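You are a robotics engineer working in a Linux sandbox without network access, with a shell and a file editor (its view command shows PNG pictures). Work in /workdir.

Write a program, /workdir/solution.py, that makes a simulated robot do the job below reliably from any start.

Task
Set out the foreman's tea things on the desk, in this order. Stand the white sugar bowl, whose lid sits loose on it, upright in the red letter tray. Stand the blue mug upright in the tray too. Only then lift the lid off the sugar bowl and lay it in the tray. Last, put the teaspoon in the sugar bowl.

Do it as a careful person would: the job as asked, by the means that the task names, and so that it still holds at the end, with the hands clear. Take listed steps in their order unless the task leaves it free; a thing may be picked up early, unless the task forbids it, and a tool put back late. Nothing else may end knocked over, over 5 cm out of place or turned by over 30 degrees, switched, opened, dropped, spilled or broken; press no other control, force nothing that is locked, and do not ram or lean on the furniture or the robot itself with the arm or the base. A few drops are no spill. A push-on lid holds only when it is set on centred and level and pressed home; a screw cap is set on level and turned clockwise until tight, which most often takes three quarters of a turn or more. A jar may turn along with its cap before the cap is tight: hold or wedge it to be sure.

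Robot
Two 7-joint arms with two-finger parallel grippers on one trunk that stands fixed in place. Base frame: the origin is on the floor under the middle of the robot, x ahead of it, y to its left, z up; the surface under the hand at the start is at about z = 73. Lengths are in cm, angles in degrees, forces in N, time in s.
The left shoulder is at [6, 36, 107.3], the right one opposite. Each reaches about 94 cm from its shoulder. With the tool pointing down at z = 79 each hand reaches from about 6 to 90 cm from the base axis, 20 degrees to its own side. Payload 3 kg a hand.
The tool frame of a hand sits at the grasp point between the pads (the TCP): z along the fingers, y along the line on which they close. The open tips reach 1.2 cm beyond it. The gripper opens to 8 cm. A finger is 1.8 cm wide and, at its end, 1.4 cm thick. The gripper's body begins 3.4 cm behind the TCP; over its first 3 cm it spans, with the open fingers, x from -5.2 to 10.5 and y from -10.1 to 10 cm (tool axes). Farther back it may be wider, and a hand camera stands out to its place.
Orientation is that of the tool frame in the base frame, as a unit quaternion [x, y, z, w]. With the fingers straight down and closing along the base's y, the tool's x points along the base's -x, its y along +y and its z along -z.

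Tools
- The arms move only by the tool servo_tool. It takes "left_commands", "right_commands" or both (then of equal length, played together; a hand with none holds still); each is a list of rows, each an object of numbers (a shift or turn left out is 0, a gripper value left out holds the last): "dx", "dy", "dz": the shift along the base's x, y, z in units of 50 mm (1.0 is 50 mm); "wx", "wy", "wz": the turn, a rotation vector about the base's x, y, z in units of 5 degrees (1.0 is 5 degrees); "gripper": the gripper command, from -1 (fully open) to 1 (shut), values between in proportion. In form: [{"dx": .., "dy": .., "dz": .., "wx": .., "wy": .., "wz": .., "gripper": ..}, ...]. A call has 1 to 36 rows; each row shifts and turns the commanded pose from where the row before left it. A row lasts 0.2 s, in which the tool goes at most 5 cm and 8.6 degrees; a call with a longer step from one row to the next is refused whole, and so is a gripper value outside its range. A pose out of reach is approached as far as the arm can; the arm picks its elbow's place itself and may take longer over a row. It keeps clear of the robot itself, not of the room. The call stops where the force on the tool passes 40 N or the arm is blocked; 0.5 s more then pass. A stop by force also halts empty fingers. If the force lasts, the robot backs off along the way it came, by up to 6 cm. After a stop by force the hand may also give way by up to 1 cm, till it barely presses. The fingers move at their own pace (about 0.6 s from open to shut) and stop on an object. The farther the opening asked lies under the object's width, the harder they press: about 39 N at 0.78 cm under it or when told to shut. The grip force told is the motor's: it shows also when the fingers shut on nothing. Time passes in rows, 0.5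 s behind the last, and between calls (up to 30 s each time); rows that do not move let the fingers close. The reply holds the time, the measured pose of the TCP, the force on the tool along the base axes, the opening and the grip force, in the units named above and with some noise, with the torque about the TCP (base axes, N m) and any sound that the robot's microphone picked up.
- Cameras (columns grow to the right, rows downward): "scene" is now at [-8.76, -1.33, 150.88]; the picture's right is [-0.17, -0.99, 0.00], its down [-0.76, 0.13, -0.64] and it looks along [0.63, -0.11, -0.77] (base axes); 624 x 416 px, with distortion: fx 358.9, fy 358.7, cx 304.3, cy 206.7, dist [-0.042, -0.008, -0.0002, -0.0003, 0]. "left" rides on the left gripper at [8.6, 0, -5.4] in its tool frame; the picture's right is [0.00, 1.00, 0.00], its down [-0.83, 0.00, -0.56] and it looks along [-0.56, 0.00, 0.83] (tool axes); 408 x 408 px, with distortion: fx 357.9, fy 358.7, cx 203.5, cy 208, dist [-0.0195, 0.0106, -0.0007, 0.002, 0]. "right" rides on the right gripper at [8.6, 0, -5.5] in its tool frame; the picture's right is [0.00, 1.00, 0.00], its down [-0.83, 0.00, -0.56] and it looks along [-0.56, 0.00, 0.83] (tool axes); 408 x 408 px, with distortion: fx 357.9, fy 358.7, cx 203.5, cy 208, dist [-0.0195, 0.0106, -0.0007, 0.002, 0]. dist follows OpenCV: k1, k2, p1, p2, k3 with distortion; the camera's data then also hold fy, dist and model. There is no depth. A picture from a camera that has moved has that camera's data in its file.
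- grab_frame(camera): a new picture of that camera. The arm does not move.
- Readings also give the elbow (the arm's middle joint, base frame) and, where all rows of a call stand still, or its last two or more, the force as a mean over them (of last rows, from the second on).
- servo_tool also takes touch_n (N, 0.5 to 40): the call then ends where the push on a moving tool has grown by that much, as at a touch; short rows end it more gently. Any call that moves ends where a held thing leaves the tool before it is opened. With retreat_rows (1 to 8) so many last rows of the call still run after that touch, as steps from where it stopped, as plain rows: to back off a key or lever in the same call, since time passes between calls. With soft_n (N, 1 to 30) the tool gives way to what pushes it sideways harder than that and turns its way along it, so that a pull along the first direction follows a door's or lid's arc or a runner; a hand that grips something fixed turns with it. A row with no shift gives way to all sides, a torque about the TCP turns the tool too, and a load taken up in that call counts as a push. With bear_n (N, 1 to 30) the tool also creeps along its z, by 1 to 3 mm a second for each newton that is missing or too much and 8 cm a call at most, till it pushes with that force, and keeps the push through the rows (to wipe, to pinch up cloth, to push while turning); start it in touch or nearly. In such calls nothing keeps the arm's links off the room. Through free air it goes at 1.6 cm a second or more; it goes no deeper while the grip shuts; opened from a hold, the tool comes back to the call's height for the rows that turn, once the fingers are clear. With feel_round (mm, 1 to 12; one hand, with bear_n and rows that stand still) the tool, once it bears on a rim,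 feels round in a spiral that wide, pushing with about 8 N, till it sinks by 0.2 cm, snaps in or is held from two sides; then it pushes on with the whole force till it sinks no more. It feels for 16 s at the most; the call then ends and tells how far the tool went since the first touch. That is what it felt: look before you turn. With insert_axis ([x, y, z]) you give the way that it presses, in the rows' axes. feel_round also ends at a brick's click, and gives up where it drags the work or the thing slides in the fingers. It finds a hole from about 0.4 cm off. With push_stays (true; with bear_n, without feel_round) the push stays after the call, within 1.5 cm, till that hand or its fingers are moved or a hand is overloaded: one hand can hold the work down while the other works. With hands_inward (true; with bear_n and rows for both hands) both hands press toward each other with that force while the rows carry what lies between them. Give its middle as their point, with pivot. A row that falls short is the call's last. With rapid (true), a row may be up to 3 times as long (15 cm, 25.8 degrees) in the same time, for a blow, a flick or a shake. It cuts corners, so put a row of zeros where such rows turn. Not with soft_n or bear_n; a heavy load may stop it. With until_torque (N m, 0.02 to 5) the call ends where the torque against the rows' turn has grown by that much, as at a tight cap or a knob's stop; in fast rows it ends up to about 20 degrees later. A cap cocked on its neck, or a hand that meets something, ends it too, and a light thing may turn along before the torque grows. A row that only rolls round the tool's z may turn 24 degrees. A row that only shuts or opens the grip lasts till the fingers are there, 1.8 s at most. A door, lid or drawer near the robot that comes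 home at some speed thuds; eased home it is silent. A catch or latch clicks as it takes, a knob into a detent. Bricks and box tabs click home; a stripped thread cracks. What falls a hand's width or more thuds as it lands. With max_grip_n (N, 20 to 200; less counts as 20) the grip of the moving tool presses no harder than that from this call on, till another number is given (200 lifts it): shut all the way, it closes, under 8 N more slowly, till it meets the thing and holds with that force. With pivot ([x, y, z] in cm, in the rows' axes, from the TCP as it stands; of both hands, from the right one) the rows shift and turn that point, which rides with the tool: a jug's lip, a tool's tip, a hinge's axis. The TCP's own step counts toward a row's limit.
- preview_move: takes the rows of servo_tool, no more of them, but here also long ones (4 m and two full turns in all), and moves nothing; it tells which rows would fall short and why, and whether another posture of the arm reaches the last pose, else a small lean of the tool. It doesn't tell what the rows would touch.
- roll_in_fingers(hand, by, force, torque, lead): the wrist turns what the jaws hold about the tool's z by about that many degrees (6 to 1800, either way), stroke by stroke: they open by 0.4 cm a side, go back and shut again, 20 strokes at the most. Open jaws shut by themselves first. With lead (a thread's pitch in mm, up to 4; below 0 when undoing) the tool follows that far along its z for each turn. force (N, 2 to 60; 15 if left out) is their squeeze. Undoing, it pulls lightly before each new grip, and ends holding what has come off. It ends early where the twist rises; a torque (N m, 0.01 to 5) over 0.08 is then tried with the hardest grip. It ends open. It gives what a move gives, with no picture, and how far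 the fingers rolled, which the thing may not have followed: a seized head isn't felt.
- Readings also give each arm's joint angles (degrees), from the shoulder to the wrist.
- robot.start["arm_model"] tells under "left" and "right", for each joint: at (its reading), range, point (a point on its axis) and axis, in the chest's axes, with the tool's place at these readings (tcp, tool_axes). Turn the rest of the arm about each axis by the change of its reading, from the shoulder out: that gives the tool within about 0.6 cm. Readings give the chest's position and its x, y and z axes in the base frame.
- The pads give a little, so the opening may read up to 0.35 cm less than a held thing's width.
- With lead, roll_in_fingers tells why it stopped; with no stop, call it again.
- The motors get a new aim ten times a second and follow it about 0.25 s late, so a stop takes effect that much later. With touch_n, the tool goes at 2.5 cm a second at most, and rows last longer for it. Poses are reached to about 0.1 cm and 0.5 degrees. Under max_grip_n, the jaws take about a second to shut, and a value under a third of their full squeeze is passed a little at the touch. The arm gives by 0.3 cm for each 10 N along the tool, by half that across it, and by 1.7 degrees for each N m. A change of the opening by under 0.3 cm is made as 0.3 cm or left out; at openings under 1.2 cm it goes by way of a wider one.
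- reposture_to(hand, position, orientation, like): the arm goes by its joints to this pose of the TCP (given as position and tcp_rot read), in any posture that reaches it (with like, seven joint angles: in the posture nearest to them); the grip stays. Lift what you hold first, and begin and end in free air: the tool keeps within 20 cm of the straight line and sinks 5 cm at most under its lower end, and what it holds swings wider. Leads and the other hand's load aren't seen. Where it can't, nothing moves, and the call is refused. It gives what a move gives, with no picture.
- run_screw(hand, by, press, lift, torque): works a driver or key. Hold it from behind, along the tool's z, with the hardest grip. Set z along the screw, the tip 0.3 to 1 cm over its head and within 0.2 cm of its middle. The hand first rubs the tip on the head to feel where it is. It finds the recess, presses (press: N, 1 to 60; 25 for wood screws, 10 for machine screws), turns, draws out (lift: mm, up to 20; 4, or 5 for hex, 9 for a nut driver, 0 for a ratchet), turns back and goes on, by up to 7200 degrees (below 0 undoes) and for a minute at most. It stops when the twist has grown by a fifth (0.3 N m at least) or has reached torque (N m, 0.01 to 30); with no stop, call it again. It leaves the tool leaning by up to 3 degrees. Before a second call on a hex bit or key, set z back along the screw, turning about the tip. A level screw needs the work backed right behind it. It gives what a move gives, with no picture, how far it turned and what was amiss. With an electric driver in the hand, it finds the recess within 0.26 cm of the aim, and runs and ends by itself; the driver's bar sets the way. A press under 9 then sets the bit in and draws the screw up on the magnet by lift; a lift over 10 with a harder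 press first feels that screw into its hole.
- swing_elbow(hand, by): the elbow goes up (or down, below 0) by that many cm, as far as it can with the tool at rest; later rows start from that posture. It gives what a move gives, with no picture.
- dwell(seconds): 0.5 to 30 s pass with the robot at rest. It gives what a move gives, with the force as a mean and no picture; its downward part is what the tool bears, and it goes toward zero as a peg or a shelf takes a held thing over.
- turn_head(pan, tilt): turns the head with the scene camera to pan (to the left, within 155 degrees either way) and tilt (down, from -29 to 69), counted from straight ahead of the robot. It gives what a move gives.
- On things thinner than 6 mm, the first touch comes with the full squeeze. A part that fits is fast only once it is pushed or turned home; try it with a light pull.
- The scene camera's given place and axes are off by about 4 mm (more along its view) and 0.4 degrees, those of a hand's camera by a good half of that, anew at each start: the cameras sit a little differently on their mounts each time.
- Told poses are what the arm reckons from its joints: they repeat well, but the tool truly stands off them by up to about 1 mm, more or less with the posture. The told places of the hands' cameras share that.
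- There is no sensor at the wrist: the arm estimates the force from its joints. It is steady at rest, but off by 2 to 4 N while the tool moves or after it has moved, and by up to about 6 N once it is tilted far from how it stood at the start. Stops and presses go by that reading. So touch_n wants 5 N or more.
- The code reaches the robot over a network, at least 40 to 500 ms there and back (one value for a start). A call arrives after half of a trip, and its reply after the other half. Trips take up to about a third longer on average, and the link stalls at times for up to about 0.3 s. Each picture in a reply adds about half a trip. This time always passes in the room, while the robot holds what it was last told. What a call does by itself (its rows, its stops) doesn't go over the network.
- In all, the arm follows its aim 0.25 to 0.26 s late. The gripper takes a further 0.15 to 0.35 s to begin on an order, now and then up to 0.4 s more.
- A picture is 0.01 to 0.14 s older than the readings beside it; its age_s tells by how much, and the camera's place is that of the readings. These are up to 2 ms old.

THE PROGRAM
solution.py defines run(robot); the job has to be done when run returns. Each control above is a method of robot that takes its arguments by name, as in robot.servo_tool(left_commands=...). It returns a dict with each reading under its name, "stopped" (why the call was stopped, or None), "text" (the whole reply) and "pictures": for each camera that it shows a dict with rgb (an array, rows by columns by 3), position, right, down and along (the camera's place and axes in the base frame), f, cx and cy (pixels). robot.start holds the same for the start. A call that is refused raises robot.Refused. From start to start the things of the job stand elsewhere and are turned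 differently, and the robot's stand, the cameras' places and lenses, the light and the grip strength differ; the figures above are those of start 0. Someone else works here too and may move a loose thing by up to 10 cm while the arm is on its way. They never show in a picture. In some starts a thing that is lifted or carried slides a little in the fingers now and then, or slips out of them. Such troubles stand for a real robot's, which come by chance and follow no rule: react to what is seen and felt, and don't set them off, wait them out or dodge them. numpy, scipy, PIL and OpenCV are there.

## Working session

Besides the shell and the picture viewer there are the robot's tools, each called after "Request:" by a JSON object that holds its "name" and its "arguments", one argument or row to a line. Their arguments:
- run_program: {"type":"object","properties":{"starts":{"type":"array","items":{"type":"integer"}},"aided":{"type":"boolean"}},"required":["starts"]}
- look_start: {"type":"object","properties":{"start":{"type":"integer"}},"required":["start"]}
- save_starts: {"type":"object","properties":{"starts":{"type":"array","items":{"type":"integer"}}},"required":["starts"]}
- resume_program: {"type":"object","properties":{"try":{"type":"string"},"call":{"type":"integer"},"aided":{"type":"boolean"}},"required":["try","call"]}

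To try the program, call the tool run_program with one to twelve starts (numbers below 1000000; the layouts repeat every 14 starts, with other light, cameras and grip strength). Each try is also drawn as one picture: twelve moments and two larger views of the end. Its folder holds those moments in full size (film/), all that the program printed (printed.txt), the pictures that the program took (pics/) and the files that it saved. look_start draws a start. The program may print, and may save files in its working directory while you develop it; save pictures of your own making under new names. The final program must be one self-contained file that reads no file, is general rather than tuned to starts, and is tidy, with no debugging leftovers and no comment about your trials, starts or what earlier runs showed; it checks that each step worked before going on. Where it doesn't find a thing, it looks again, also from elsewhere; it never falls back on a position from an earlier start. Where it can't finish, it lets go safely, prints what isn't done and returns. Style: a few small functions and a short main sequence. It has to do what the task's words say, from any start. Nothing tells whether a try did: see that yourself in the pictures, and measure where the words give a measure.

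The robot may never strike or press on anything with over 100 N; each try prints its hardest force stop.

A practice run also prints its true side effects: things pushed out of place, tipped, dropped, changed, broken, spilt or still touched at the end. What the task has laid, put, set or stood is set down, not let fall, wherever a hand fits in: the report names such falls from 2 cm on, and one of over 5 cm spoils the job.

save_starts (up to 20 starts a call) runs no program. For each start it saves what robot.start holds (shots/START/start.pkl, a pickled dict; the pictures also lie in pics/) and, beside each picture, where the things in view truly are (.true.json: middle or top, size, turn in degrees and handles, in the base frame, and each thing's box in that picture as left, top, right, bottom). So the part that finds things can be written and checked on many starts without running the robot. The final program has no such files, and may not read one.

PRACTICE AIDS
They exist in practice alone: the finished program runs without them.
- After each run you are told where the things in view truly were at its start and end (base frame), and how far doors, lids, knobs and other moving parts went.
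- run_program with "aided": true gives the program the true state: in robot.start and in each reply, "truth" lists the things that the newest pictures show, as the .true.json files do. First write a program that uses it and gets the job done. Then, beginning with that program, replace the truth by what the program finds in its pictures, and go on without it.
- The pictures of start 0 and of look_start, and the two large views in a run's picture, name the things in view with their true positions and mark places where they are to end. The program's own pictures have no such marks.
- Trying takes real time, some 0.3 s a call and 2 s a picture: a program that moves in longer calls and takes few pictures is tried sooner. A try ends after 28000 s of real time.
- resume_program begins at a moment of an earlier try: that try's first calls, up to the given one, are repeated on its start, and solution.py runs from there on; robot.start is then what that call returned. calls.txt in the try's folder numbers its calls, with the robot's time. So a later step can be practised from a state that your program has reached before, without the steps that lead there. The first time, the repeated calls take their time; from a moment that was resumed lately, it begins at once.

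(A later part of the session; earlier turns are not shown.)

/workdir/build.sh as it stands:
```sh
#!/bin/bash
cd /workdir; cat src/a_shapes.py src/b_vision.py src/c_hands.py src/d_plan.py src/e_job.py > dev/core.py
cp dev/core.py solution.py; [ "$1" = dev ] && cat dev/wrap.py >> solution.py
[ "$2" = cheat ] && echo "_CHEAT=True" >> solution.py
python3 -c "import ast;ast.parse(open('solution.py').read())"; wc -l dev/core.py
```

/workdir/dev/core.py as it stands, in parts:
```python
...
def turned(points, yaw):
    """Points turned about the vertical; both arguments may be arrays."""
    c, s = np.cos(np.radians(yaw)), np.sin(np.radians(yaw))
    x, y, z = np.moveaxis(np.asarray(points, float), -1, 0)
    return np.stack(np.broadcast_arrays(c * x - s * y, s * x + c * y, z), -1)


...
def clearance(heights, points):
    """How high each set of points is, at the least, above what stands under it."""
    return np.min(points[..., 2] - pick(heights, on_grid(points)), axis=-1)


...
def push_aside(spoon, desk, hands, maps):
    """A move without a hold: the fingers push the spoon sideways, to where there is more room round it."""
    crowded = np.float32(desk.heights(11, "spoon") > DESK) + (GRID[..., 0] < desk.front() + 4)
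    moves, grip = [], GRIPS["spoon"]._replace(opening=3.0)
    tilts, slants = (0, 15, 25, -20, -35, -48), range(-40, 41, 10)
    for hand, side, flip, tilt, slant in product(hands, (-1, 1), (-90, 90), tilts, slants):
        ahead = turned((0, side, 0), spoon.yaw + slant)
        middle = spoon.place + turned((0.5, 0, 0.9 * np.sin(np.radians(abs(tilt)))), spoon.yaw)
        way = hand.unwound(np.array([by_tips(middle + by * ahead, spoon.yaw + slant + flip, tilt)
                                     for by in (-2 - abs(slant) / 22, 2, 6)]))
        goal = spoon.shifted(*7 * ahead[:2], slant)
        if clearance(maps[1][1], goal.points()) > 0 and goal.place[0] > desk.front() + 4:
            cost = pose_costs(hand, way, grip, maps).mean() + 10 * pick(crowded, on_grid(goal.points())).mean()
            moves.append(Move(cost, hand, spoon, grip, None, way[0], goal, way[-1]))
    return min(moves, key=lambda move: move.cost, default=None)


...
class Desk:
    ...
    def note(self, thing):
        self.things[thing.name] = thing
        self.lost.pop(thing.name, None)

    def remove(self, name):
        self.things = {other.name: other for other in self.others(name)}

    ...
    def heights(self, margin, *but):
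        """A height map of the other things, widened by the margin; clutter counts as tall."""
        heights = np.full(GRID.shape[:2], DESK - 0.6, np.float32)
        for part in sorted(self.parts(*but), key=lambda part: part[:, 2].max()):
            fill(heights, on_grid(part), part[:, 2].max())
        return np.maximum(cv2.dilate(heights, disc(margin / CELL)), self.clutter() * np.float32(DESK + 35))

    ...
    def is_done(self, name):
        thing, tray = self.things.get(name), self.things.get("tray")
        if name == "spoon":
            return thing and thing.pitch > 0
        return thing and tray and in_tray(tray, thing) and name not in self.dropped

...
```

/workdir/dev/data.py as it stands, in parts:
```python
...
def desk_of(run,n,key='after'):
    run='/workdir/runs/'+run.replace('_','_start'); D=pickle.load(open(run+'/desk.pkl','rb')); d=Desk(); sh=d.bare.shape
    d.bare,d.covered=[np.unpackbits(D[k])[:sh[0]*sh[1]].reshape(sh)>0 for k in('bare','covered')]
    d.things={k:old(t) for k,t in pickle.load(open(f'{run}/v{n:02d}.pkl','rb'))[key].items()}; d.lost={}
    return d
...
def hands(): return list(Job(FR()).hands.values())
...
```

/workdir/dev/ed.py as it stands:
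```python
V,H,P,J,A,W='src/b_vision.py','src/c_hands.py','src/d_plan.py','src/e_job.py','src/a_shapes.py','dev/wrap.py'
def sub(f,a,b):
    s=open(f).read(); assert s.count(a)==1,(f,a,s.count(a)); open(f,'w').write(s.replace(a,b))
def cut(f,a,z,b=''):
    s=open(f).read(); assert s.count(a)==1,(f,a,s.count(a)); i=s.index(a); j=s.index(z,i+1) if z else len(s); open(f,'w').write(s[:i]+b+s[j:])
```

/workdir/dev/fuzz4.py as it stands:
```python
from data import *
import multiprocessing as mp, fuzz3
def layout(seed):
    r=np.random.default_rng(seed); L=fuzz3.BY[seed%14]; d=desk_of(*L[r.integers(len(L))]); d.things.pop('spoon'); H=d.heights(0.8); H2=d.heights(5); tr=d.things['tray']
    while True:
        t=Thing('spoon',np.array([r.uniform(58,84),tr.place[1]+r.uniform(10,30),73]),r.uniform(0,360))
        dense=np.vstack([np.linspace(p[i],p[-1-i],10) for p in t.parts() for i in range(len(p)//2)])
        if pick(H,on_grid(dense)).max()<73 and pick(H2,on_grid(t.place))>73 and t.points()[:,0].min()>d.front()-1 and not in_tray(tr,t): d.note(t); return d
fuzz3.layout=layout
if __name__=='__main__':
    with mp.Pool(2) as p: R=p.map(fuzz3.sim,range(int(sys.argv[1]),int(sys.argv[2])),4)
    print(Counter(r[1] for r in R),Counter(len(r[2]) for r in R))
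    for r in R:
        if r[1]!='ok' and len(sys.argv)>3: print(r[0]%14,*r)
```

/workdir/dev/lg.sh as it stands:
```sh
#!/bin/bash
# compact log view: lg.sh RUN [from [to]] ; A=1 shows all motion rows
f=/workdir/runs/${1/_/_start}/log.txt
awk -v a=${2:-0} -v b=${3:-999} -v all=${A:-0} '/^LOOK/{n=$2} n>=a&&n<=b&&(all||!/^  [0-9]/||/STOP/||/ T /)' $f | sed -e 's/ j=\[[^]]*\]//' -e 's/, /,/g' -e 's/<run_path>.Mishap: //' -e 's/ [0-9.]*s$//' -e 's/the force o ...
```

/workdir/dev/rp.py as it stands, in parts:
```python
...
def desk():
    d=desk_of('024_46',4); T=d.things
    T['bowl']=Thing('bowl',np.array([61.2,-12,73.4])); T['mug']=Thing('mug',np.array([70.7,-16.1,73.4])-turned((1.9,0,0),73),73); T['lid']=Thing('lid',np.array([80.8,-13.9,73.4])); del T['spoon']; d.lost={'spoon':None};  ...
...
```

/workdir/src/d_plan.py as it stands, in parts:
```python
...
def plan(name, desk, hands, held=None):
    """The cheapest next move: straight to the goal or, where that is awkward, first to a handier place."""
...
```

```bash
cd /workdir/dev; cp core.py core_keep.py
echo base; python3 fuzz4.py 0 84
python3 - <<'E'
s=open('core_keep.py').read()
a=s.replace('''    tilts, slants = (0, 15''','''    maps = [maps[0], (3.0, maps[1][1]), (np.inf, desk.heights(0.25, "spoon"))]
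    tilts, slants = (0, 15''').replace('(-2 - abs(slant) / 22, 2, 6)','(-1.7 - abs(slant) / 22, 2, 6)').replace('if clearance(maps[1][1], goal','if clearance(maps[2][1], goal')
open('core_a.py','w').write(a)
b=s.replace('(-2 - abs(slant) / 22, 2, 6)','(0, 3.5, 7)').replace('opening=3.0','opening=0.0').replace('turned((0.5, 0, 0.9 *','turned((1.2, 0, 1.2 + 0.9 *').replace('7 * ahead[:2], slant)','7 * ahead[:2])')
open('core_b.py','w').write(b)
E
for k in a b; do cp core_$k.py core.py; echo $k; python3 fuzz4.py 0 84; done; cp core_keep.py core.py
```

```text
base
Counter({'FAIL': 57, 'ok': 27}) Counter({0: 57, 2: 16, 3: 7, 1: 3, 4: 1})
a
Counter({'ok': 47, 'FAIL': 37}) Counter({0: 37, 2: 32, 3: 7, 4: 5, 1: 3})
b
Counter({'ok': 62, 'FAIL': 22}) Counter({2: 26, 3: 23, 0: 22, 4: 10, 1: 3})
```

```bash
cd /workdir; PYTHONPATH=dev python3 - <<'E'
from ed import *
sub(P,'''    tilts, slants = (0, 15''','''    maps = [maps[0], (3.0, maps[1][1]), (np.inf, desk.heights(0.25, "spoon"))]
    tilts, slants = (0, 15''')
sub(P,'(-2 - abs(slant) / 22, 2, 6)','(-1.7 - abs(slant) / 22, 2, 6)')
sub(P,'turned((0.5, 0, 0.9 *','turned((-0.4, 0, 0.9 *')
sub(P,'if clearance(maps[1][1], goal','if clearance(maps[2][1], goal')
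E
./build.sh dev; cd dev; python3 fuzz4.py 0 84; python3 - <<'E'
from data import *
for n in (22,23):
  d=desk_of('028_46',n); H=hands()
  for k in range(4):
    t0=time.time(); m=plan('spoon',d,H); print(n,m.hold,m.hand.name,round(m.cost,1),m.grasp.round(),m.goal.place.round(),round(time.time()-t0,1)); d.remove('spoon'); d.note(m.goal)
    if d.is_done('spoon'): break
E
tail -3 ../runs/028_start46/calls.txt
```

```text
1174 dev/core.py
Counter({'ok': 44, 'FAIL': 40}) Counter({0: 40, 2: 27, 3: 12, 1: 3, 4: 2})
22 None left 6.8 [ 69.   3.  74. -92.  25.   0.] [69. 11. 73.] 0.9
22 1 left 8.7 [  72.   11.   74. -147.   22.    0.] [ 64. -10.  79.] 0.4
23 None left 4.4 [ 70.   3.  74. -92.  25.   0.] [70. 12. 73.] 0.8
23 1 left 9.0 [  72.   12.   74. -147.   22.    0.] [ 64. -10.  79.] 0.4
111 218.8 s swing_elbow
112 218.8 s grab_frame
113 225.7 s servo_tool
```

Request:
{"name": "resume_program", "arguments": {
  "try": "028_start46",
  "call": 113,
  "aided": true
}}

```text
start 46: the program ran to its end; ended at 533 s after 133 calls; force stops 0; side effects: none; picture: runs/029_start46/film.png
truly, at the start (base frame, cm): sugar bowl middle [73.0, 13.0, 76.2], turned 180.0 degrees; card tray top [70.9, -12.6, 73.4], turned 84.0 degrees; mug middle [91.3, 24.2, 77.7], turned 107.0 degrees; sugar bowl lid middle [73.0, 13.0, 80.6], turned 180.0 degrees; teaspoon middle [60.2, 8.0, 73.7], turned -164.0 degrees; letter tray middle [70.9, -12.6, 76.2], turned 84.0 degrees
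truly, at the end (base frame, cm): sugar bowl middle [61.3, -11.8, 76.6], turned 100.0 degrees; card tray top [70.9, -12.6, 73.4], turned 84.0 degrees; mug middle [72.8, -6.0, 78.1], turned 34.0 degrees; sugar bowl lid middle [76.2, -19.4, 75.2], turned 105.0 degrees; teaspoon middle [61.7, -14.3, 79.1], turned 116.0 degrees
truly, parts that move: top foremans desk drawer slides from 0 (shut) to 525 (open) mm: 0 at the start, 0 to 0 on the way, 0 at the end; middle foremans desk drawer slides from 0 (shut) to 525 (open) mm: 0 at the start, 0 to 0 on the way, 0 at the end; monitor power button slides from 0 (shut) to 2 (open) mm: -0 at the start, -0 to -0 on the way, -0 at the end; desk phone zero key slides from 0 (shut) to 2 (open) mm: -0 at the start, -0 to -0 on the way, -0 at the end
lid: the lid is not to be seen
spoon: stopped in row 7 (left hand): the held thing left the tool; the commanded pose is now the measured one
spoon: the spoon is not to be seen
spoon: the spoon is not to be seen
spoon: stopped in row 13 (left hand): the held thing left the tool; the commanded pose is now the measured one
```

```bash
cd /workdir; dev/lg.sh 029_46 | grep -v "^ELBOW\|^LOOK [0-9]*$" | cut -c1-150 | sed -n '/PLAN spoon/,$p' | grep -v "^PLAN.*\(c=-\)" | head -75; ./build.sh dev; cat dev/topple.py >> solution.py
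```

```text
PLAN spoon left c=3.6 h=None g=[69.8,3.2,74.5,-92.8,25.0] r=[70.2,11.4,74.5,-92.8,25.0] goal=[69.8,11.8,73.0],177
LOOK 7 1.6s | spoon q0.18 e=[0.07,-0.08] 1
PLAN spoon left c=4.0 h=None g=[69.6,2.7,74.5,-99.5,25.0] r=[71.0,11.2,74.5,-99.5,25.0] goal=[70.7,11.6,73.0],171
LOOK 8 2.7s | spoon q0.23 e=[-0.2,0.06] -3
PLAN spoon left c=3.2 h=None g=[69.6,3.3,74.5,-92.8,25.0] r=[70.0,11.4,74.5,-92.8,25.0] goal=[69.6,11.8,73.0],177
MOVED spoon [69.5,4.8,73.7] -170.0 -> [69.3,5.5,73.9] -162.0 tilt 45
  296.3 l n=16 T [69.51,3.22,75.07,-92.87,25.08,0.22] F=[-1.0,-0.3,3.5] w=2.97  
MOVED spoon [69.3,5.5,73.9] -162.0 -> [69.0,6.3,73.7] -161.0 tilt 0
  298.3 l n=6 T [69.45,3.24,74.45,-92.78,25.06,0.2] F=[0.0,0.0,2.1] w=2.97 STOP touch
MOVED spoon [69.0,6.3,73.7] -161.0 -> [68.0,12.8,73.7] -155.0 tilt 18
RELEASE spoon
LOOK 9 3.0s | spoon q0.30 e=[-0.35,-0.43] 0 | lid q0.59 e=[-0.16,-0.1]
PLAN spoon left c=5.6 h=1 g=[69.9,13.4,74.4,-134.7,22.0] r=[64.7,-10.0,82.3,-150.0,-34.0] goal=[64.5,-10.1,79.5],210
LOOK 10 1.5s | spoon q0.12 e=[-0.2,0.04] -1
PLAN spoon left c=4.0 h=1 g=[70.0,13.8,74.4,-136.4,22.0] r=[64.7,-10.0,82.3,-150.0,-34.0] goal=[64.5,-10.1,79.5],210
LOOK 11 1.6s | spoon q0.25 e=[-0.23,0.1] -3
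PLAN spoon left c=3.5 h=1 g=[70.0,13.8,74.4,-137.5,22.0] r=[64.7,-10.0,82.3,-150.0,-34.0] goal=[64.5,-10.1,79.5],210
  339.2 l n=7 T [69.96,13.95,74.76,-137.57,21.87,-0.08] F=[0.3,-1.0,-0.4] w=8.01  
  341.1 l n=6 T [70.03,13.92,74.42,-137.57,21.87,-0.08] F=[0.0,-1.3,0.4] w=8.01 STOP touch
MOVED spoon [67.9,12.9,73.7] -153.0 -> [68.1,12.6,74.0] -148.0 tilt 88
HELD spoon [68.0,12.6,75.5] -148.0 tilt 88 foot 73.4
PLAN spoon left c=3.5 h=1 g=[70.0,13.8,74.4,-157.5,22.0] r=[64.7,-10.0,82.3,-150.0,-34.0] goal=[64.5,-10.1,79.5],210
HELD spoon [68.2,18.6,73.6] -174.0 tilt 161 foot 72.1
  348.8 l n=20  [69.93,13.96,81.03,-144.44,-9.01,0.48] F=[-1.0,-0.9,-1.4] w=0.0 STOP the held thing left the tool
MISHAP stopped in row 7 (left hand): the held thing left the tool
HELD spoon [68.2,18.5,73.8] -173.0 tilt 176 foot 72.7
RELEASE spoon
HELD spoon [68.2,18.5,73.8] -173.0 tilt 176 foot 72.7
LOOK 12 3.1s LOST ['spoon']
LOOK 13 2.0s | spoon q0.30 e=[-0.21,-0.18] -1
PLAN spoon left c=6.6 h=1 g=[70.4,18.6,74.4,-153.9,22.0] r=[65.1,-11.0,82.3,-165.0,-34.0] goal=[64.9,-11.0,79.5],195
LOOK 14 1.2s LOST ['spoon']
MISHAP the spoon is not to be seen
LOOK 15 2.8s | lid q0.59 e=[-0.28,-0.18] LOST ['spoon']
LOOK 16 1.6s | spoon q0.23 e=[-0.24,0.0] -4
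PLAN spoon left c=7.1 h=1 g=[70.4,18.6,74.4,-177.2,22.0] r=[65.1,-11.0,82.3,-165.0,-34.0] goal=[64.9,-11.0,79.5],195
LOOK 17 1.6s LOST ['spoon']
MISHAP the spoon is not to be seen
LOOK 18 3.1s LOST ['spoon']
LOOK 19 1.6s | spoon q0.24 e=[-0.24,-0.03] -5
PLAN spoon left c=7.5 h=6 g=[70.6,18.6,74.5,22.2,-30.0] r=[61.4,-15.8,82.5,-90.0,26.0] goal=[61.4,-15.6,79.5],90
LOOK 20 1.5s | spoon q0.30 e=[0.21,-0.07] 0
PLAN spoon left c=6.2 h=6 g=[71.0,18.8,74.5,27.2,-30.0] r=[61.4,-15.8,82.5,-90.0,26.0] goal=[61.4,-15.6,79.5],90
LOOK 21 1.7s | spoon q0.21 e=[0.1,-0.18] 2
PLAN spoon left c=5.1 h=6 g=[70.9,18.7,74.5,29.2,-30.0] r=[61.4,-15.8,82.5,-90.0,26.0] goal=[61.4,-15.6,79.5],90
  449.8 l n=7 T [71.03,18.62,74.81,29.83,-30.07,0.21] F=[1.4,-1.5,0.6] w=7.99  
  451.5 l n=6 T [71.09,18.61,74.5,29.79,-30.09,0.09] F=[0.9,-1.2,1.0] w=7.96 STOP touch
MOVED spoon [68.2,18.5,73.8] -173.0 -> [68.3,18.5,73.5] -178.0 tilt 150
MOVED spoon [68.3,18.5,73.5] -178.0 -> [68.6,17.5,74.0] -161.0 tilt 87
HELD spoon [68.4,17.5,75.1] -161.0 tilt 87 foot 73.0
PLAN spoon left c=2.1 h=6 g=[70.9,18.7,74.5,9.2,-30.0] r=[61.4,-15.8,82.5,-90.0,26.0] goal=[61.4,-15.6,79.5],90
HELD spoon [69.7,19.7,73.7] 150.0 tilt 13 foot 72.7
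  460.5 l n=36  [71.01,18.58,79.8,-23.55,-5.22,0.32] F=[1.0,-1.2,-1.4] w=0.0 STOP the held thing left the tool
MISHAP stopped in row 13 (left hand): the held thing left the tool
HELD spoon [69.7,19.7,73.7] 150.0 tilt 13 foot 72.7
RELEASE spoon
HELD spoon [69.7,19.7,73.7] 150.0 tilt 13 foot 72.7
LOOK 22 2.7s LOST ['spoon']
LOOK 23 1.4s | spoon q0.31 e=[0.05,-0.2] 1
PLAN spoon left c=8.5 h=6 g=[72.0,18.2,74.5,-63.9,-30.0] r=[62.4,-15.7,82.5,-75.0,26.0] goal=[62.3,-15.5,79.5],105
LOOK 24 1.4s | spoon q0.25 e=[0.24,-0.18] 1
PLAN spoon left c=6.4 h=6 g=[72.2,18.2,74.5,-64.2,-30.0] r=[62.4,-15.7,82.5,-75.0,26.0] goal=[62.3,-15.5,79.5],105
LOOK 25 1.3s | spoon q0.16 e=[-0.1,0.03] 2
PLAN spoon left c=6.5 h=6 g=[71.9,18.5,74.5,-63.3,-30.0] r=[62.4,-15.7,82.5,-75.0,26.0] goal=[62.3,-15.5,79.5],105
  494.8 l n=7 T [71.83,18.53,74.81,-63.27,-29.81,0.01] F=[1.4,-3.0,-0.7] w=8.01  
  496.7 l n=6 T [71.85,18.51,74.47,-63.27,-29.81,0.01] F=[0.9,-3.2,-1.4] w=8.01 STOP touch
MOVED spoon [69.7,19.7,73.7] 150.0 -> [70.0,20.2,73.8] 143.0 tilt 40
MOVED spoon [70.0,20.2,73.8] 143.0 -> [70.5,20.7,74.1] 127.0 tilt 92
HELD spoon [70.5,20.8,75.6] 127.0 tilt 92 foot 73.5
PLAN spoon left c=2.2 h=6 g=[71.9,18.5,74.5,-28.3,-30.0] r=[62.4,-15.7,82.5,-75.0,26.0] goal=[62.3,-15.5,79.5],105
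HELD spoon [61.8,-14.6,88.2] 120.0 tilt 99 foot 81.9
HELD spoon [61.9,-14.7,88.2] 120.0 tilt 99 foot 81.9
HELD spoon [61.8,-14.7,81.7] 120.0 tilt 99 foot 75.4
  510.0 l n=14 T [62.38,-15.69,84.04,-75.09,25.64,0.02] F=[-0.9,-0.3,3.7] w=0.2  
HELD spoon [61.9,-14.6,79.7] 120.0 tilt 99 foot 73.5
1174 dev/core.py
```

```bash
cd /workdir; ls; ls dev; cat build.sh; cat dev/topple.py; wc -l src/*.py
```

```text
build.sh
dev
pics
runs
shots
solution.py
src
start0
alone.pkl
alone.py
alone2.py
alone3.py
along.py
along2.py
along3.py
along4.py
along5.py
along6.py
b_vision_old.py
cam.py
cl3.py
core.py
core_a.py
core_b.py
core_keep.py
cs.py
data.py
dbg.py
desk0.pkl
desk1.pkl
desk10.pkl
desk11.pkl
desk2.pkl
desk3.pkl
desk4.pkl
desk5.pkl
desk6.pkl
desk7.pkl
desk8.pkl
desk9.pkl
ed.py
ends.png
ev.pkl
ev.py
exp_slide.py
exp_slide2.py
exp_slide3.py
f1.txt
f2.txt
f202.pkl
f3.txt
f34.pkl
f4.txt
f47.pkl
f61.pkl
faults.py
final_023.py
final_027.py
fit.py
fp.py
fuzz.py
fuzz2.py
fuzz3.py
fuzz4.py
fuzz5.py
gv.py
held.py
lean.py
lg.sh
lib0.py
ln2.py
ln3.pkl
ln3.py
m0.png
m12.png
m4.png
m8.png
mont.py
moves.py
offl.py
offp.py
offs.pkl
prof.py
prof2.py
res.py
routes.py
rp.py
sp.pkl
sp.py
sp3.pkl
sp3.py
spoonstat.py
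src_v10
src_v11
src_v12
src_v13
src_v9
states.pkl
states.py
sv.py
t1.py
t2.py
t3.py
t4.py
t5.py
t6.py
t7.py
topple.py
tr.py
trayev.py
tt.py
tv.py
v.png
v1.png
v2.png
vv.py
wrap.py
#!/bin/bash
cd /workdir; cat src/a_shapes.py src/b_vision.py src/c_hands.py src/d_plan.py src/e_job.py > dev/core.py
cp dev/core.py solution.py; [ "$1" = dev ] && cat dev/wrap.py >> solution.py
[ "$2" = cheat ] && echo "_CHEAT=True" >> solution.py
python3 -c "import ast;ast.parse(open('solution.py').read())"; wc -l dev/core.py

# ---- harness: lay the mug down first
for _k in ('bowl','lid','spoon'): STEPS.pop(_k)
_hd=Job.handle; _go=goals_of; _DONE=[]
def _hd2(self,name):
    global goals_of
    if name=='mug' and not _DONE:
        _DONE.append(1); d=self.desk; rng=np.random.default_rng(int(abs(d.things['mug'].place[:2]).sum()*1000)); h=d.heights(3,'mug')
        for _ in range(12):
            yaw=float(rng.uniform(0,360)); spin=int(rng.choice([-67,67]))
            gs=[Thing('mug',np.array([x,y,76.9])-turned((4.7,0,0),yaw),yaw,90,spin) for x in (63,69,75) for y in range(-10,50,7)]
            gs=[g for g in gs if clearance(h,g.points())>0 and not in_tray(d.things['tray'],g)]
            goals_of=lambda t,desk: (gs,[0.0]*len(gs))
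            try:
                if gs and _plan('mug',d,list(self.hands.values())).cost<34: break
            except Mishap: pass
        _log('TOPPLE',yaw,spin)
        for _ in range(3):
            self.busy=self.hover('mug'); self.take('mug')
            if not self.busy.goal.is_toppled: self.put('mug'); continue
            m=self.hover('mug',self.busy); m.hand.set_down(m.release)
            self.busy=self.busy._replace(grip=m.grip._replace(behind=-3)); self.release(); break
        goals_of=_go; d.dropped.add('mug'); d.forget(m.goal); _log('TOPPLED')
        for hand in self.hands.values(): hand.aim=hand.rest
        return
    _hd(self,name)
Job.handle=_hd2
  130 src/a_shapes.py
  272 src/b_vision.py
  185 src/c_hands.py
  199 src/d_plan.py
  388 src/e_job.py
 1174 total
```

```bash
cd /workdir; cat src/a_shapes.py src/b_vision.py
```

```text
"""Sets out the tea things: sugar bowl and mug into the tray, lid off, teaspoon in.

The things are found by fitting their known shapes to the colours in the pictures. Each
move is planned over a height map of the desk, and is checked by touch and by a new look.
Lengths are in cm and angles in degrees. A hand's pose is [x, y, z, yaw, tilt, roll]: at
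zero angles the fingers point down and the camera is on the robot's side; a positive tilt
swings the fingers away from the camera's side.
"""
from collections import Counter, namedtuple
from contextlib import suppress
from copy import copy
from dataclasses import dataclass, replace
from itertools import product

import cv2
import numpy as np
from scipy.spatial.transform import Rotation

DESK = 73.0
TRAY_FLOOR = DESK + 0.4
TRAY_HALF = np.array([12.0, 16.5])
LID_SEAT = 5.8
BOWL_SHOULDER = 5.15


class Mishap(Exception):
    """Something went otherwise than planned; the step can be tried again."""


# ---------------------------------------------------------------- shapes

def rings(*profile, count=32):
    """Points of a round body, from (radius, height) pairs."""
    a = np.linspace(0, 2 * np.pi, count, endpoint=False)
    return np.vstack([np.c_[r * np.cos(a), r * np.sin(a), np.full(count, z)] for r, z in profile])


def block(xs, ys, zs):
    return np.array(list(product(xs, ys, zs)), float)


def strip(*path):
    """Pieces of a bent strip in the xz plane, from (x, z, half width, half thickness)."""
    cuts = [block((x - t, x + t), (-w, w), (z - t, z + t)) for x, z, w, t in path]
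    return [np.vstack(pair) for pair in zip(cuts, cuts[1:])]


MUG_HANDLE = strip((3.9, 8.1, .55, .25), (5.4, 8.3, .55, .25), (6.7, 7.25, .55, .25), (7.15, 5.9, .55, .25),
                   (6.85, 4.45, .55, .25), (5.75, 2.8, .55, .25), (4, 1.7, .55, .25))
BOWL_BODY = [rings((2.9, 0), (3.6, 1), (4.2, 2), (4.47, 3.2), (4.3, 4.2), (3.9, 5.5)), rings((3.93, 5.5), (3.93, 6.4))]
LID_TOP = [rings((3.9, 0.7), (3.8, 0.9), (1, 1.8)), rings((0.6, 2.3), (1.1, 2.9), (0.55, 3.5))]
SPOON_HANDLE = strip((-6.9, .15, .25, .06), (-6.3, .15, .45, .06), (-5, .1, .46, .06), (-2, .6, .24, .06),
                     (1.2, 1.2, .18, .06), (2.7, 1.2, .34, .06))
SPOON_SCOOP = rings((1, 0.95), (0.6, 0.35)) * (2.3, 1.45, 1) + (4.7, 0, 0)
TRAY_WALLS = [block((-12.6, -12.3), (-17.1, 17.1), (0, 6.3)), block((12.3, 12.6), (-17.1, 17.1), (0, 6.3)),
              block((-12.6, 12.6), (16.8, 17.1), (0, 6.3)), block((-12.6, 12.6), (-17.1, -16.8), (0, 0.9)),
              block((-12.6, -9.8), (-17.1, -16.8), (0, 6.3)), block((9.8, 12.6), (-17.1, -16.8), (0, 6.3))]

# Each shape is a list of layers, the topmost first; a layer is a colour and its convex parts.
SHAPES = {
    "tray": [("red", [block((-12.4, 12.4), (-16.9, 16.9), (0, 0.4)), *TRAY_WALLS])],
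    "mug": [("shaded", [rings((3.8, 9.5))]), ("blue", [rings((3.65, 0), (3.75, 0.4), (3.9, 9.45)), *MUG_HANDLE])],
    "bowl": [("shaded", [rings((3.53, 6.45))]), ("shaded", BOWL_BODY)],
    "lidded bowl": [("white", [part + (0, 0, LID_SEAT) for part in LID_TOP]), ("shaded", BOWL_BODY)],
    "lid": [("white", [*LID_TOP, rings((3.3, 0), (3.3, 0.7))])],
    "spoon": [("metal", [SPOON_SCOOP, *SPOON_HANDLE])],
    "leaning spoon": [("metal", SPOON_HANDLE)],
}


def turned(points, yaw):
    """Points turned about the vertical; both arguments may be arrays."""
    c, s = np.cos(np.radians(yaw)), np.sin(np.radians(yaw))
    x, y, z = np.moveaxis(np.asarray(points, float), -1, 0)
    return np.stack(np.broadcast_arrays(c * x - s * y, s * x + c * y, z), -1)


@dataclass(frozen=True)
class Thing:
    """A shape at a place (the middle of its foot); it is spun about its axis, then pitch lowers its +x side."""
    shape: str
    place: np.ndarray
    yaw: float = 0.0
    pitch: float = 0.0
    spin: float = 0.0
    seen_from: float = np.inf

    @property
    def name(self):
        return self.shape.split()[-1]

    @property
    def is_toppled(self):
        return self.pitch == 90

    def turn(self):
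        return Rotation.from_euler("ZYZ", (self.yaw, self.pitch, self.spin), degrees=True).as_matrix()

    def layers(self):
        turn = self.turn()
        return [(colour, [part @ turn.T + self.place for part in parts]) for colour, parts in SHAPES[self.shape]]

    def parts(self):
        return [part for _, parts in self.layers() for part in parts]

    def points(self):
        return np.vstack(self.parts())

    def shifted(self, dx, dy, dyaw=0.0):
        return replace(self, place=self.place + (dx, dy, 0), yaw=self.yaw + dyaw)


def lid_on(bowl):
    return Thing("lid", bowl.place + (0, 0, LID_SEAT))


def in_tray(tray, thing):
    return np.all(np.abs(turned(thing.place - tray.place, -tray.yaw)[:2]) < TRAY_HALF)


def closed_walls(tray):
    """The tray's walls, with its open side taken as shut."""
    return tray.parts()[1:4] + tray.shifted(0, 0, 180).parts()[3:4]


def walls_between(tray, eye, place):
    """The tray's walls that may hide the place from the eye."""
    eye, place = turned([eye - tray.place, place - tray.place], -tray.yaw)
    nearest = [np.clip(place, wall.min(0), wall.max(0)) for wall in TRAY_WALLS]
    return [wall for wall, spot in zip(tray.parts()[1:], nearest) if (eye - spot)[:2] @ (place - spot)[:2] < 0]


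# ---------------------------------------------------------------- seeing

CELL = 0.25
GRID = np.stack(np.meshgrid(np.arange(15, 125, CELL), np.arange(-90, 100, CELL), [0.0],
                            indexing="ij"), -1)[:, :, 0]
WORK_AREA = (GRID[..., 0] > 48) & (GRID[..., 0] < 101)
GOOD_FIT = {"tray": 0.8, "mug": 0.8, "bowl": 0.6, "lidded bowl": 0.6, "lid": 0.8, "spoon": 0.6, "leaning spoon": 0.42}


def on_grid(points):
    """The grid's column and row for each point."""
    return (points[..., 1::-1] - GRID[0, 0, 1::-1]) / CELL


def fill(image, corners, value):
    hull = cv2.convexHull(np.clip(corners * 16, -1e5, 1e5).round().astype(np.int32))
    cv2.fillConvexPoly(image, hull, value, cv2.LINE_8, 4)


def pick(image, pixels):
    """The image's values at these columns and rows, and 0 outside of it."""
    column, row = np.moveaxis(np.round(pixels).astype(np.int32), -1, 0)
    inside = (column >= 0) & (column < image.shape[1]) & (row >= 0) & (row < image.shape[0])
    return image[row * inside, column * inside] * inside


def disc(radius):
    size = 2 * int(round(radius)) + 1
    return cv2.getStructuringElement(cv2.MORPH_ELLIPSE, (size, size))


def ramp(value, middle, width):
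    return np.clip((value - middle) / width, -1, 1)


def sort_colours(logs, scale):
    """For each colour a map from -1 (not it) to 1 (it); scale is in pixels per cm."""
    light, redness, blueness = logs[..., 1], logs[..., 0] - logs[..., 1], logs[..., 2] - logs[..., 1]
    wood, red = (redness > 0.15) & (redness < 0.48) & (blueness < -0.03), redness > 0.56
    pale = light - 2.5 * np.minimum(redness, 0.42) - 2 * np.maximum(blueness, 0)
    white = ramp(pale, np.median(pale[wood | red] if (wood | red).any() else pale) + 0.55, 0.2)
    blue, wood = ramp(blueness, 0.11, 0.09), wood & (white < 0)
    broad = np.ones((int(3.4 * scale) | 1,) * 2, np.uint8)
    narrow = (np.maximum(cv2.morphologyEx(light, cv2.MORPH_BLACKHAT, broad),
                         cv2.morphologyEx(light, cv2.MORPH_TOPHAT, broad)) / 0.6
              + cv2.morphologyEx(np.minimum(redness, 0.5), cv2.MORPH_BLACKHAT, broad) / 0.16)
    return {"wood": np.float32(wood), "white": white, "blue": blue,
            "shaded": np.maximum(np.maximum(white, ramp(-redness, -0.16, 0.06)), -0.3) - np.maximum(blue, 0) * 2,
            "red": ramp(redness, 0.56, 0.1) * (wood | (redness > 0.48)), "metal": ramp(narrow, 1.1, 0.6)}


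def find_edges(image, strong):
    """A complex map of edges: its size tells how clear the edge is, its angle twice the slope's direction."""
    slopes = cv2.Sobel(image, -1, 1, 0, scale=1 / 8) + 1j * cv2.Sobel(image, -1, 0, 1, scale=1 / 8)
    edges = np.sum(np.atleast_3d(slopes) ** 2, axis=-1)
    return edges * np.tanh(np.sqrt(np.abs(edges)) / strong) / (np.abs(edges) + 1e-9)


def blurred(edges, width):
    return cv2.GaussianBlur(edges.real, (0, 0), width) + 1j * cv2.GaussianBlur(edges.imag, (0, 0), width)


def outline(mask):
    """The pixels on the mask's outline, and the edge that is to be expected at each."""
    loops = [loop[:, 0] for loop in cv2.findContours(mask, cv2.RETR_LIST, cv2.CHAIN_APPROX_NONE)[0]]
    loops.append(np.zeros((0, 2), int))
    along = np.vstack([np.roll(loop, 3, 0) - np.roll(loop, -3, 0) for loop in loops]) @ (1, 1j)
    return np.vstack(loops), -along ** 2 / (np.abs(along) ** 2 + 1e-9)


class View:
    """A picture with its camera, its colour maps and the pixels that nothing known hides."""

    def __init__(self, picture, offset):
        self.rgb = np.asarray(picture["rgb"], np.uint8)
        self.axes = Rotation.from_matrix([picture[k] for k in ("right", "down", "along")]).as_matrix()
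        self.eye = picture["position"] + offset @ self.axes
        self.focal = np.array([picture["f"], picture.get("fy", picture["f"])], float)
        self.centre = np.array([picture["cx"], picture["cy"]], float)
        self.dist = np.array(picture.get("dist", np.zeros(5)), float)
        self.clear = np.pad(np.ones(np.subtract(self.rgb.shape[:2], 4), np.uint8), 2)
        self.scale = self.focal[0] / max(self.eye[2] - DESK, 14)
        self.logs = np.log(cv2.GaussianBlur(self.rgb.astype(np.float32), (0, 0), 0.8) + 10)
        self.colours = sort_colours(self.logs, self.scale)
        edges = find_edges(self.logs, 0.08)
        self.edges = 0.6 * blurred(edges, 0.6) + 0.6 * blurred(edges, 0.15 * self.scale)

    def project(self, points):
        q = (points - self.eye) @ self.axes.T
        x, y = np.moveaxis(np.clip(q[..., :2] / np.maximum(q[..., 2:], 0.5), -4, 4), -1, 0)
        k1, k2, p1, p2, k3 = self.dist
        r2 = np.minimum(x * x + y * y, 1.6)
        gain = 1 + r2 * (k1 + r2 * (k2 + r2 * k3))
        return np.stack([x * gain + 2 * p1 * x * y + p2 * (r2 + 2 * x * x),
                         y * gain + p1 * (r2 + 2 * y * y) + 2 * p2 * x * y], -1) * self.focal + self.centre

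    def flatten(self, image, height):
        """The image as it lies on the level plane at that height, on the desk's grid."""
        pixels = self.project(GRID + (0, 0, height)).astype(np.float32)
        return cv2.remap(np.float32(image), pixels, None, cv2.INTER_LINEAR)

    def cover(self, parts):
        mask = np.zeros_like(self.clear)
        for part in parts:
            fill(mask, self.project(part), 1)
        return mask

    def without(self, parts, margin=4):
        view = copy(self)
        view.clear = self.clear & (1 - cv2.dilate(self.cover(parts), disc(margin)))
        return view

    def share(self, thing):
        """How much of the thing is in sight."""
        return pick(self.clear, self.project(thing.points())).mean()

    def distance(self, thing):
        return np.linalg.norm(thing.place - self.eye)

    def matches(self, thing):
        """For each layer of the thing the evidence and length of its outline, then of its colour and area."""
        free, rows = self.clear, []
        hides_mouth = thing.is_toppled and (self.eye - thing.place) @ thing.turn()[:, 2] < 13
        for colour, parts in thing.layers()[int(hides_mouth):]:
            mask = self.cover(parts)
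            pixels, expected = outline(mask)
            found = np.real(pick(self.edges, pixels) * expected.conj())[pick(free, pixels) > 0]
            area = cv2.countNonZero(mask & free)
            rows.append((found.sum(), len(found), cv2.mean(self.colours[colour], mask & free)[0] * area, area))
            free = free & (1 - mask)
        return np.array(rows)

    def score(self, thing):
        edge, _, colour, _ = self.matches(thing).sum(0)
        return edge + 0.4 * colour / self.scale

    def unrest(self, thing):
        """How full of edges the ground round the thing is."""
        mask, scale = self.cover(thing.parts()), self.focal[0] / self.distance(thing)
        ring = cv2.dilate(mask, disc(2 * scale)) - cv2.dilate(mask, disc(0.7 * scale))
        return cv2.mean(np.abs(self.edges), ring & self.clear)[0]

    def quality(self, thing):
        """Above 0 where the thing has its outline and its colours; a lying spoon also needs calm ground round it."""
        edge, length, colour, area = self.matches(thing).T
        quality = edge.sum() / (length.sum() + 1) + np.min(colour / (area + 1)) / 4 - GOOD_FIT[thing.shape]
        if thing.shape == "spoon":
            quality -= 4 * max(self.unrest(thing) - 0.35, 0)
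        return quality


def climb(view, thing, step=0.3):
    """Shifts and turns the thing until it explains the picture best."""
    spin = {"tray": 3.0, "mug": 15.0, "spoon": 8.0}.get(thing.shape)
    moves = [(1, 0, 0), (-1, 0, 0), (0, 1, 0), (0, -1, 0)]
    if spin:
        moves += [(0, 0, spin), (0, 0, -spin)]
        moves += [(*turned((0, side, 0), thing.yaw)[:2], way * spin) for side in (-.5, .5) for way in (-1, 1)]
    best = view.score(thing)
    while step > 0.02:
        trials = [thing.shifted(*np.multiply(move, step)) for move in moves]
        scores = [view.score(trial) for trial in trials]
        if max(scores) > best:
            best, thing = max(scores), trials[int(np.argmax(scores))]
        else:
            step /= 2
    return thing


def refine(view, thing):
    """The best fit near the thing; the mug's handle and the tray's opening are looked for all round."""
    long, wide, step = {"tray": (4, 4, 0.8), "spoon": (5, 2, 0.4)}.get(thing.shape, (2, 2, 0.45))
    shifts = turned(block(range(-long, long + 1), range(-wide, wide + 1), [0]) * step, thing.yaw)
    thing = climb(view, max((thing.shifted(*shift) for shift in shifts), key=view.score), step * 0.7)
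    turns = {"mug": range(12, 349, 8), "tray": [180]}.get(thing.shape)
    if turns:
        other = climb(view, max((thing.shifted(0, 0, turn) for turn in turns), key=view.score))
        if view.score(other) > 1.02 * view.score(thing):
            return other
    return thing


def stencil(shape, yaw, reach):
    """Weights for the colour and the edges of the shape's topmost layer, as seen from above."""
    foot = np.zeros((2 * reach + 1,) * 2, np.uint8)
    for part in Thing(shape, np.zeros(3), yaw).layers()[0][1]:
        fill(foot, part[:, 1::-1] / CELL + reach, 1)
    rim = cv2.dilate(foot, disc(7)) - cv2.dilate(foot, disc(2))
    pixels, expected = outline(foot)
    edges = np.zeros(foot.shape, complex)
    edges[pixels[:, 1], pixels[:, 0]] = expected / len(expected)
    return np.float32(np.dstack([(foot / foot.sum() - rim / rim.sum()) / 2, edges.real, edges.imag]))


def guesses(view, shape):
    """The places and turns where the shape's topmost layer best matches the flattened picture."""
    colour, parts = SHAPES[shape][0]
    height = DESK + (3 if shape == "tray" else np.median(parts[0][:, 2]))
    clear = view.flatten(cv2.erode(view.clear, disc(3)), height)
    edges = blurred(find_edges(view.flatten(view.logs, height), 0.12), 0.7) * clear
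    tint = view.flatten(np.maximum(view.colours[colour], 0), height) * clear
    reach = int(np.linalg.norm(np.vstack(parts)[:, :2], axis=1).max() / CELL) + 8
    left, top, wide, high = cv2.boundingRect(np.uint8(WORK_AREA & (clear > 0)))
    if not wide:
        return
    flat = np.pad(np.float32(np.dstack([tint, edges.real, edges.imag])), ((reach,), (reach,), (0,)))
    flat = flat[top:top + high + 2 * reach, left:left + wide + 2 * reach]
    yaws = {"spoon": range(0, 360, 5), "tray": range(0, 180, 6)}.get(shape, [0])
    matches = np.array([cv2.matchTemplate(flat, stencil(shape, yaw, reach), cv2.TM_CCORR) for yaw in yaws])
    places = GRID[top:top + high, left:left + wide] + (0, 0, DESK)
    for _ in range(1 if shape == "tray" else 3):
        turn, row, column = np.unravel_index(np.argmax(matches), matches.shape)
        if matches[turn, row, column] > 0.3:
            yield Thing(shape, places[row, column], yaws[turn])
        matches[:, np.linalg.norm(places - places[row, column], axis=-1) < 4] = 0


def detect(view, shape, tray):
    """Fits of the shape anywhere in the view, standing on the desk or in the tray."""
    for thing in guesses(view, shape):
        if tray and shape != "tray" and in_tray(tray, thing):
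            thing = replace(thing, place=np.r_[thing.place[:2], TRAY_FLOOR])
        thing = refine(view, thing)
        if view.share(thing) > (0.6 if shape == "tray" else 0.8):
            yield thing


def toppled_mugs(view, ground, tray):
    """Fits of a mug that lies on its side and its handle, where that ground is bluest."""
    blue = cv2.blur(view.flatten((view.colours["blue"] > 0) * view.clear, DESK + 5) * ground, (25, 25))
    spot = Thing("mug", GRID[np.unravel_index(np.argmax(blue), blue.shape)])
    middle = spot.place + (0, 0, 3.8 + (TRAY_FLOOR if tray and in_tray(tray, spot) else DESK))
    if blue.max() < 0.5:
        return
    rough = max((Thing("mug", middle - turned((along, 0, 0), yaw), yaw, 90, spin)
                 for yaw, along, spin in product(range(0, 360, 15), (3, 4.5, 6), (-67, 67))), key=view.score)
    flipped = rough.shifted(*turned((9.5, 0, 0), rough.yaw)[:2], 180)
    for mug, spin in product((rough, flipped), (-67, 67)):
        mug = refine(view, replace(mug, spin=spin))
        if view.share(mug) > 0.9:
            yield mug


def with_true_lid(view, bowl):
    """The bowl with or without its lid, as the inner edge of its rim tells."""
    edge, length, _, _ = view.matches(climb(view, replace(bowl, shape="bowl")))[0]
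    return climb(view, replace(bowl, shape="bowl" if edge > 0.6 * length else "lidded bowl"))


def leaning_spoon(view, bowl):
    """The best fit of the handle of a spoon that rests in the bowl."""
    def best(yaws, sides, pitches):
        return max((Thing("leaning spoon", bowl.place + turned((-3.3, side, 5.4), yaw), yaw, pitch)
                    for yaw, side, pitch in product(yaws, sides, pitches)), key=view.score)

    rough = best(range(0, 360, 3), (-0.7, 0, 0.7), [46])
    return best(rough.yaw + np.arange(-9, 10, 1.5), np.arange(-1, 1.1, 0.2), (42, 46, 50))


def find_pads(before, view, near):
    """The pixel at the tip of the dark pads that have shut between the views, and half of their width."""
    column, row = np.round(near).astype(int)
    change = np.minimum(np.abs(view.logs - before.logs).sum(2), 0.6)[row - 35:row + 40, column - 42:column + 43]
    top = row - 35 + np.argmax(np.gradient(change.mean(1)))
    slope = np.gradient(np.log(view.rgb[top + 10:top + 40, :, 1].mean(0) + 4))
    middles, reach = column + np.arange(-25, 25, 0.25), np.arange(26, 42, 0.25)
    left, right = (np.interp(middles[:, None] + side * reach, np.arange(len(slope)), side * slope) for side in (-1, 1))
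    mirrored = np.maximum(left, 0) * np.maximum(right, 0) + 1e-9
    best = np.argmax(mirrored.sum(1))
    return np.array([middles[best], top]), np.average(reach, weights=mirrored[best])
```

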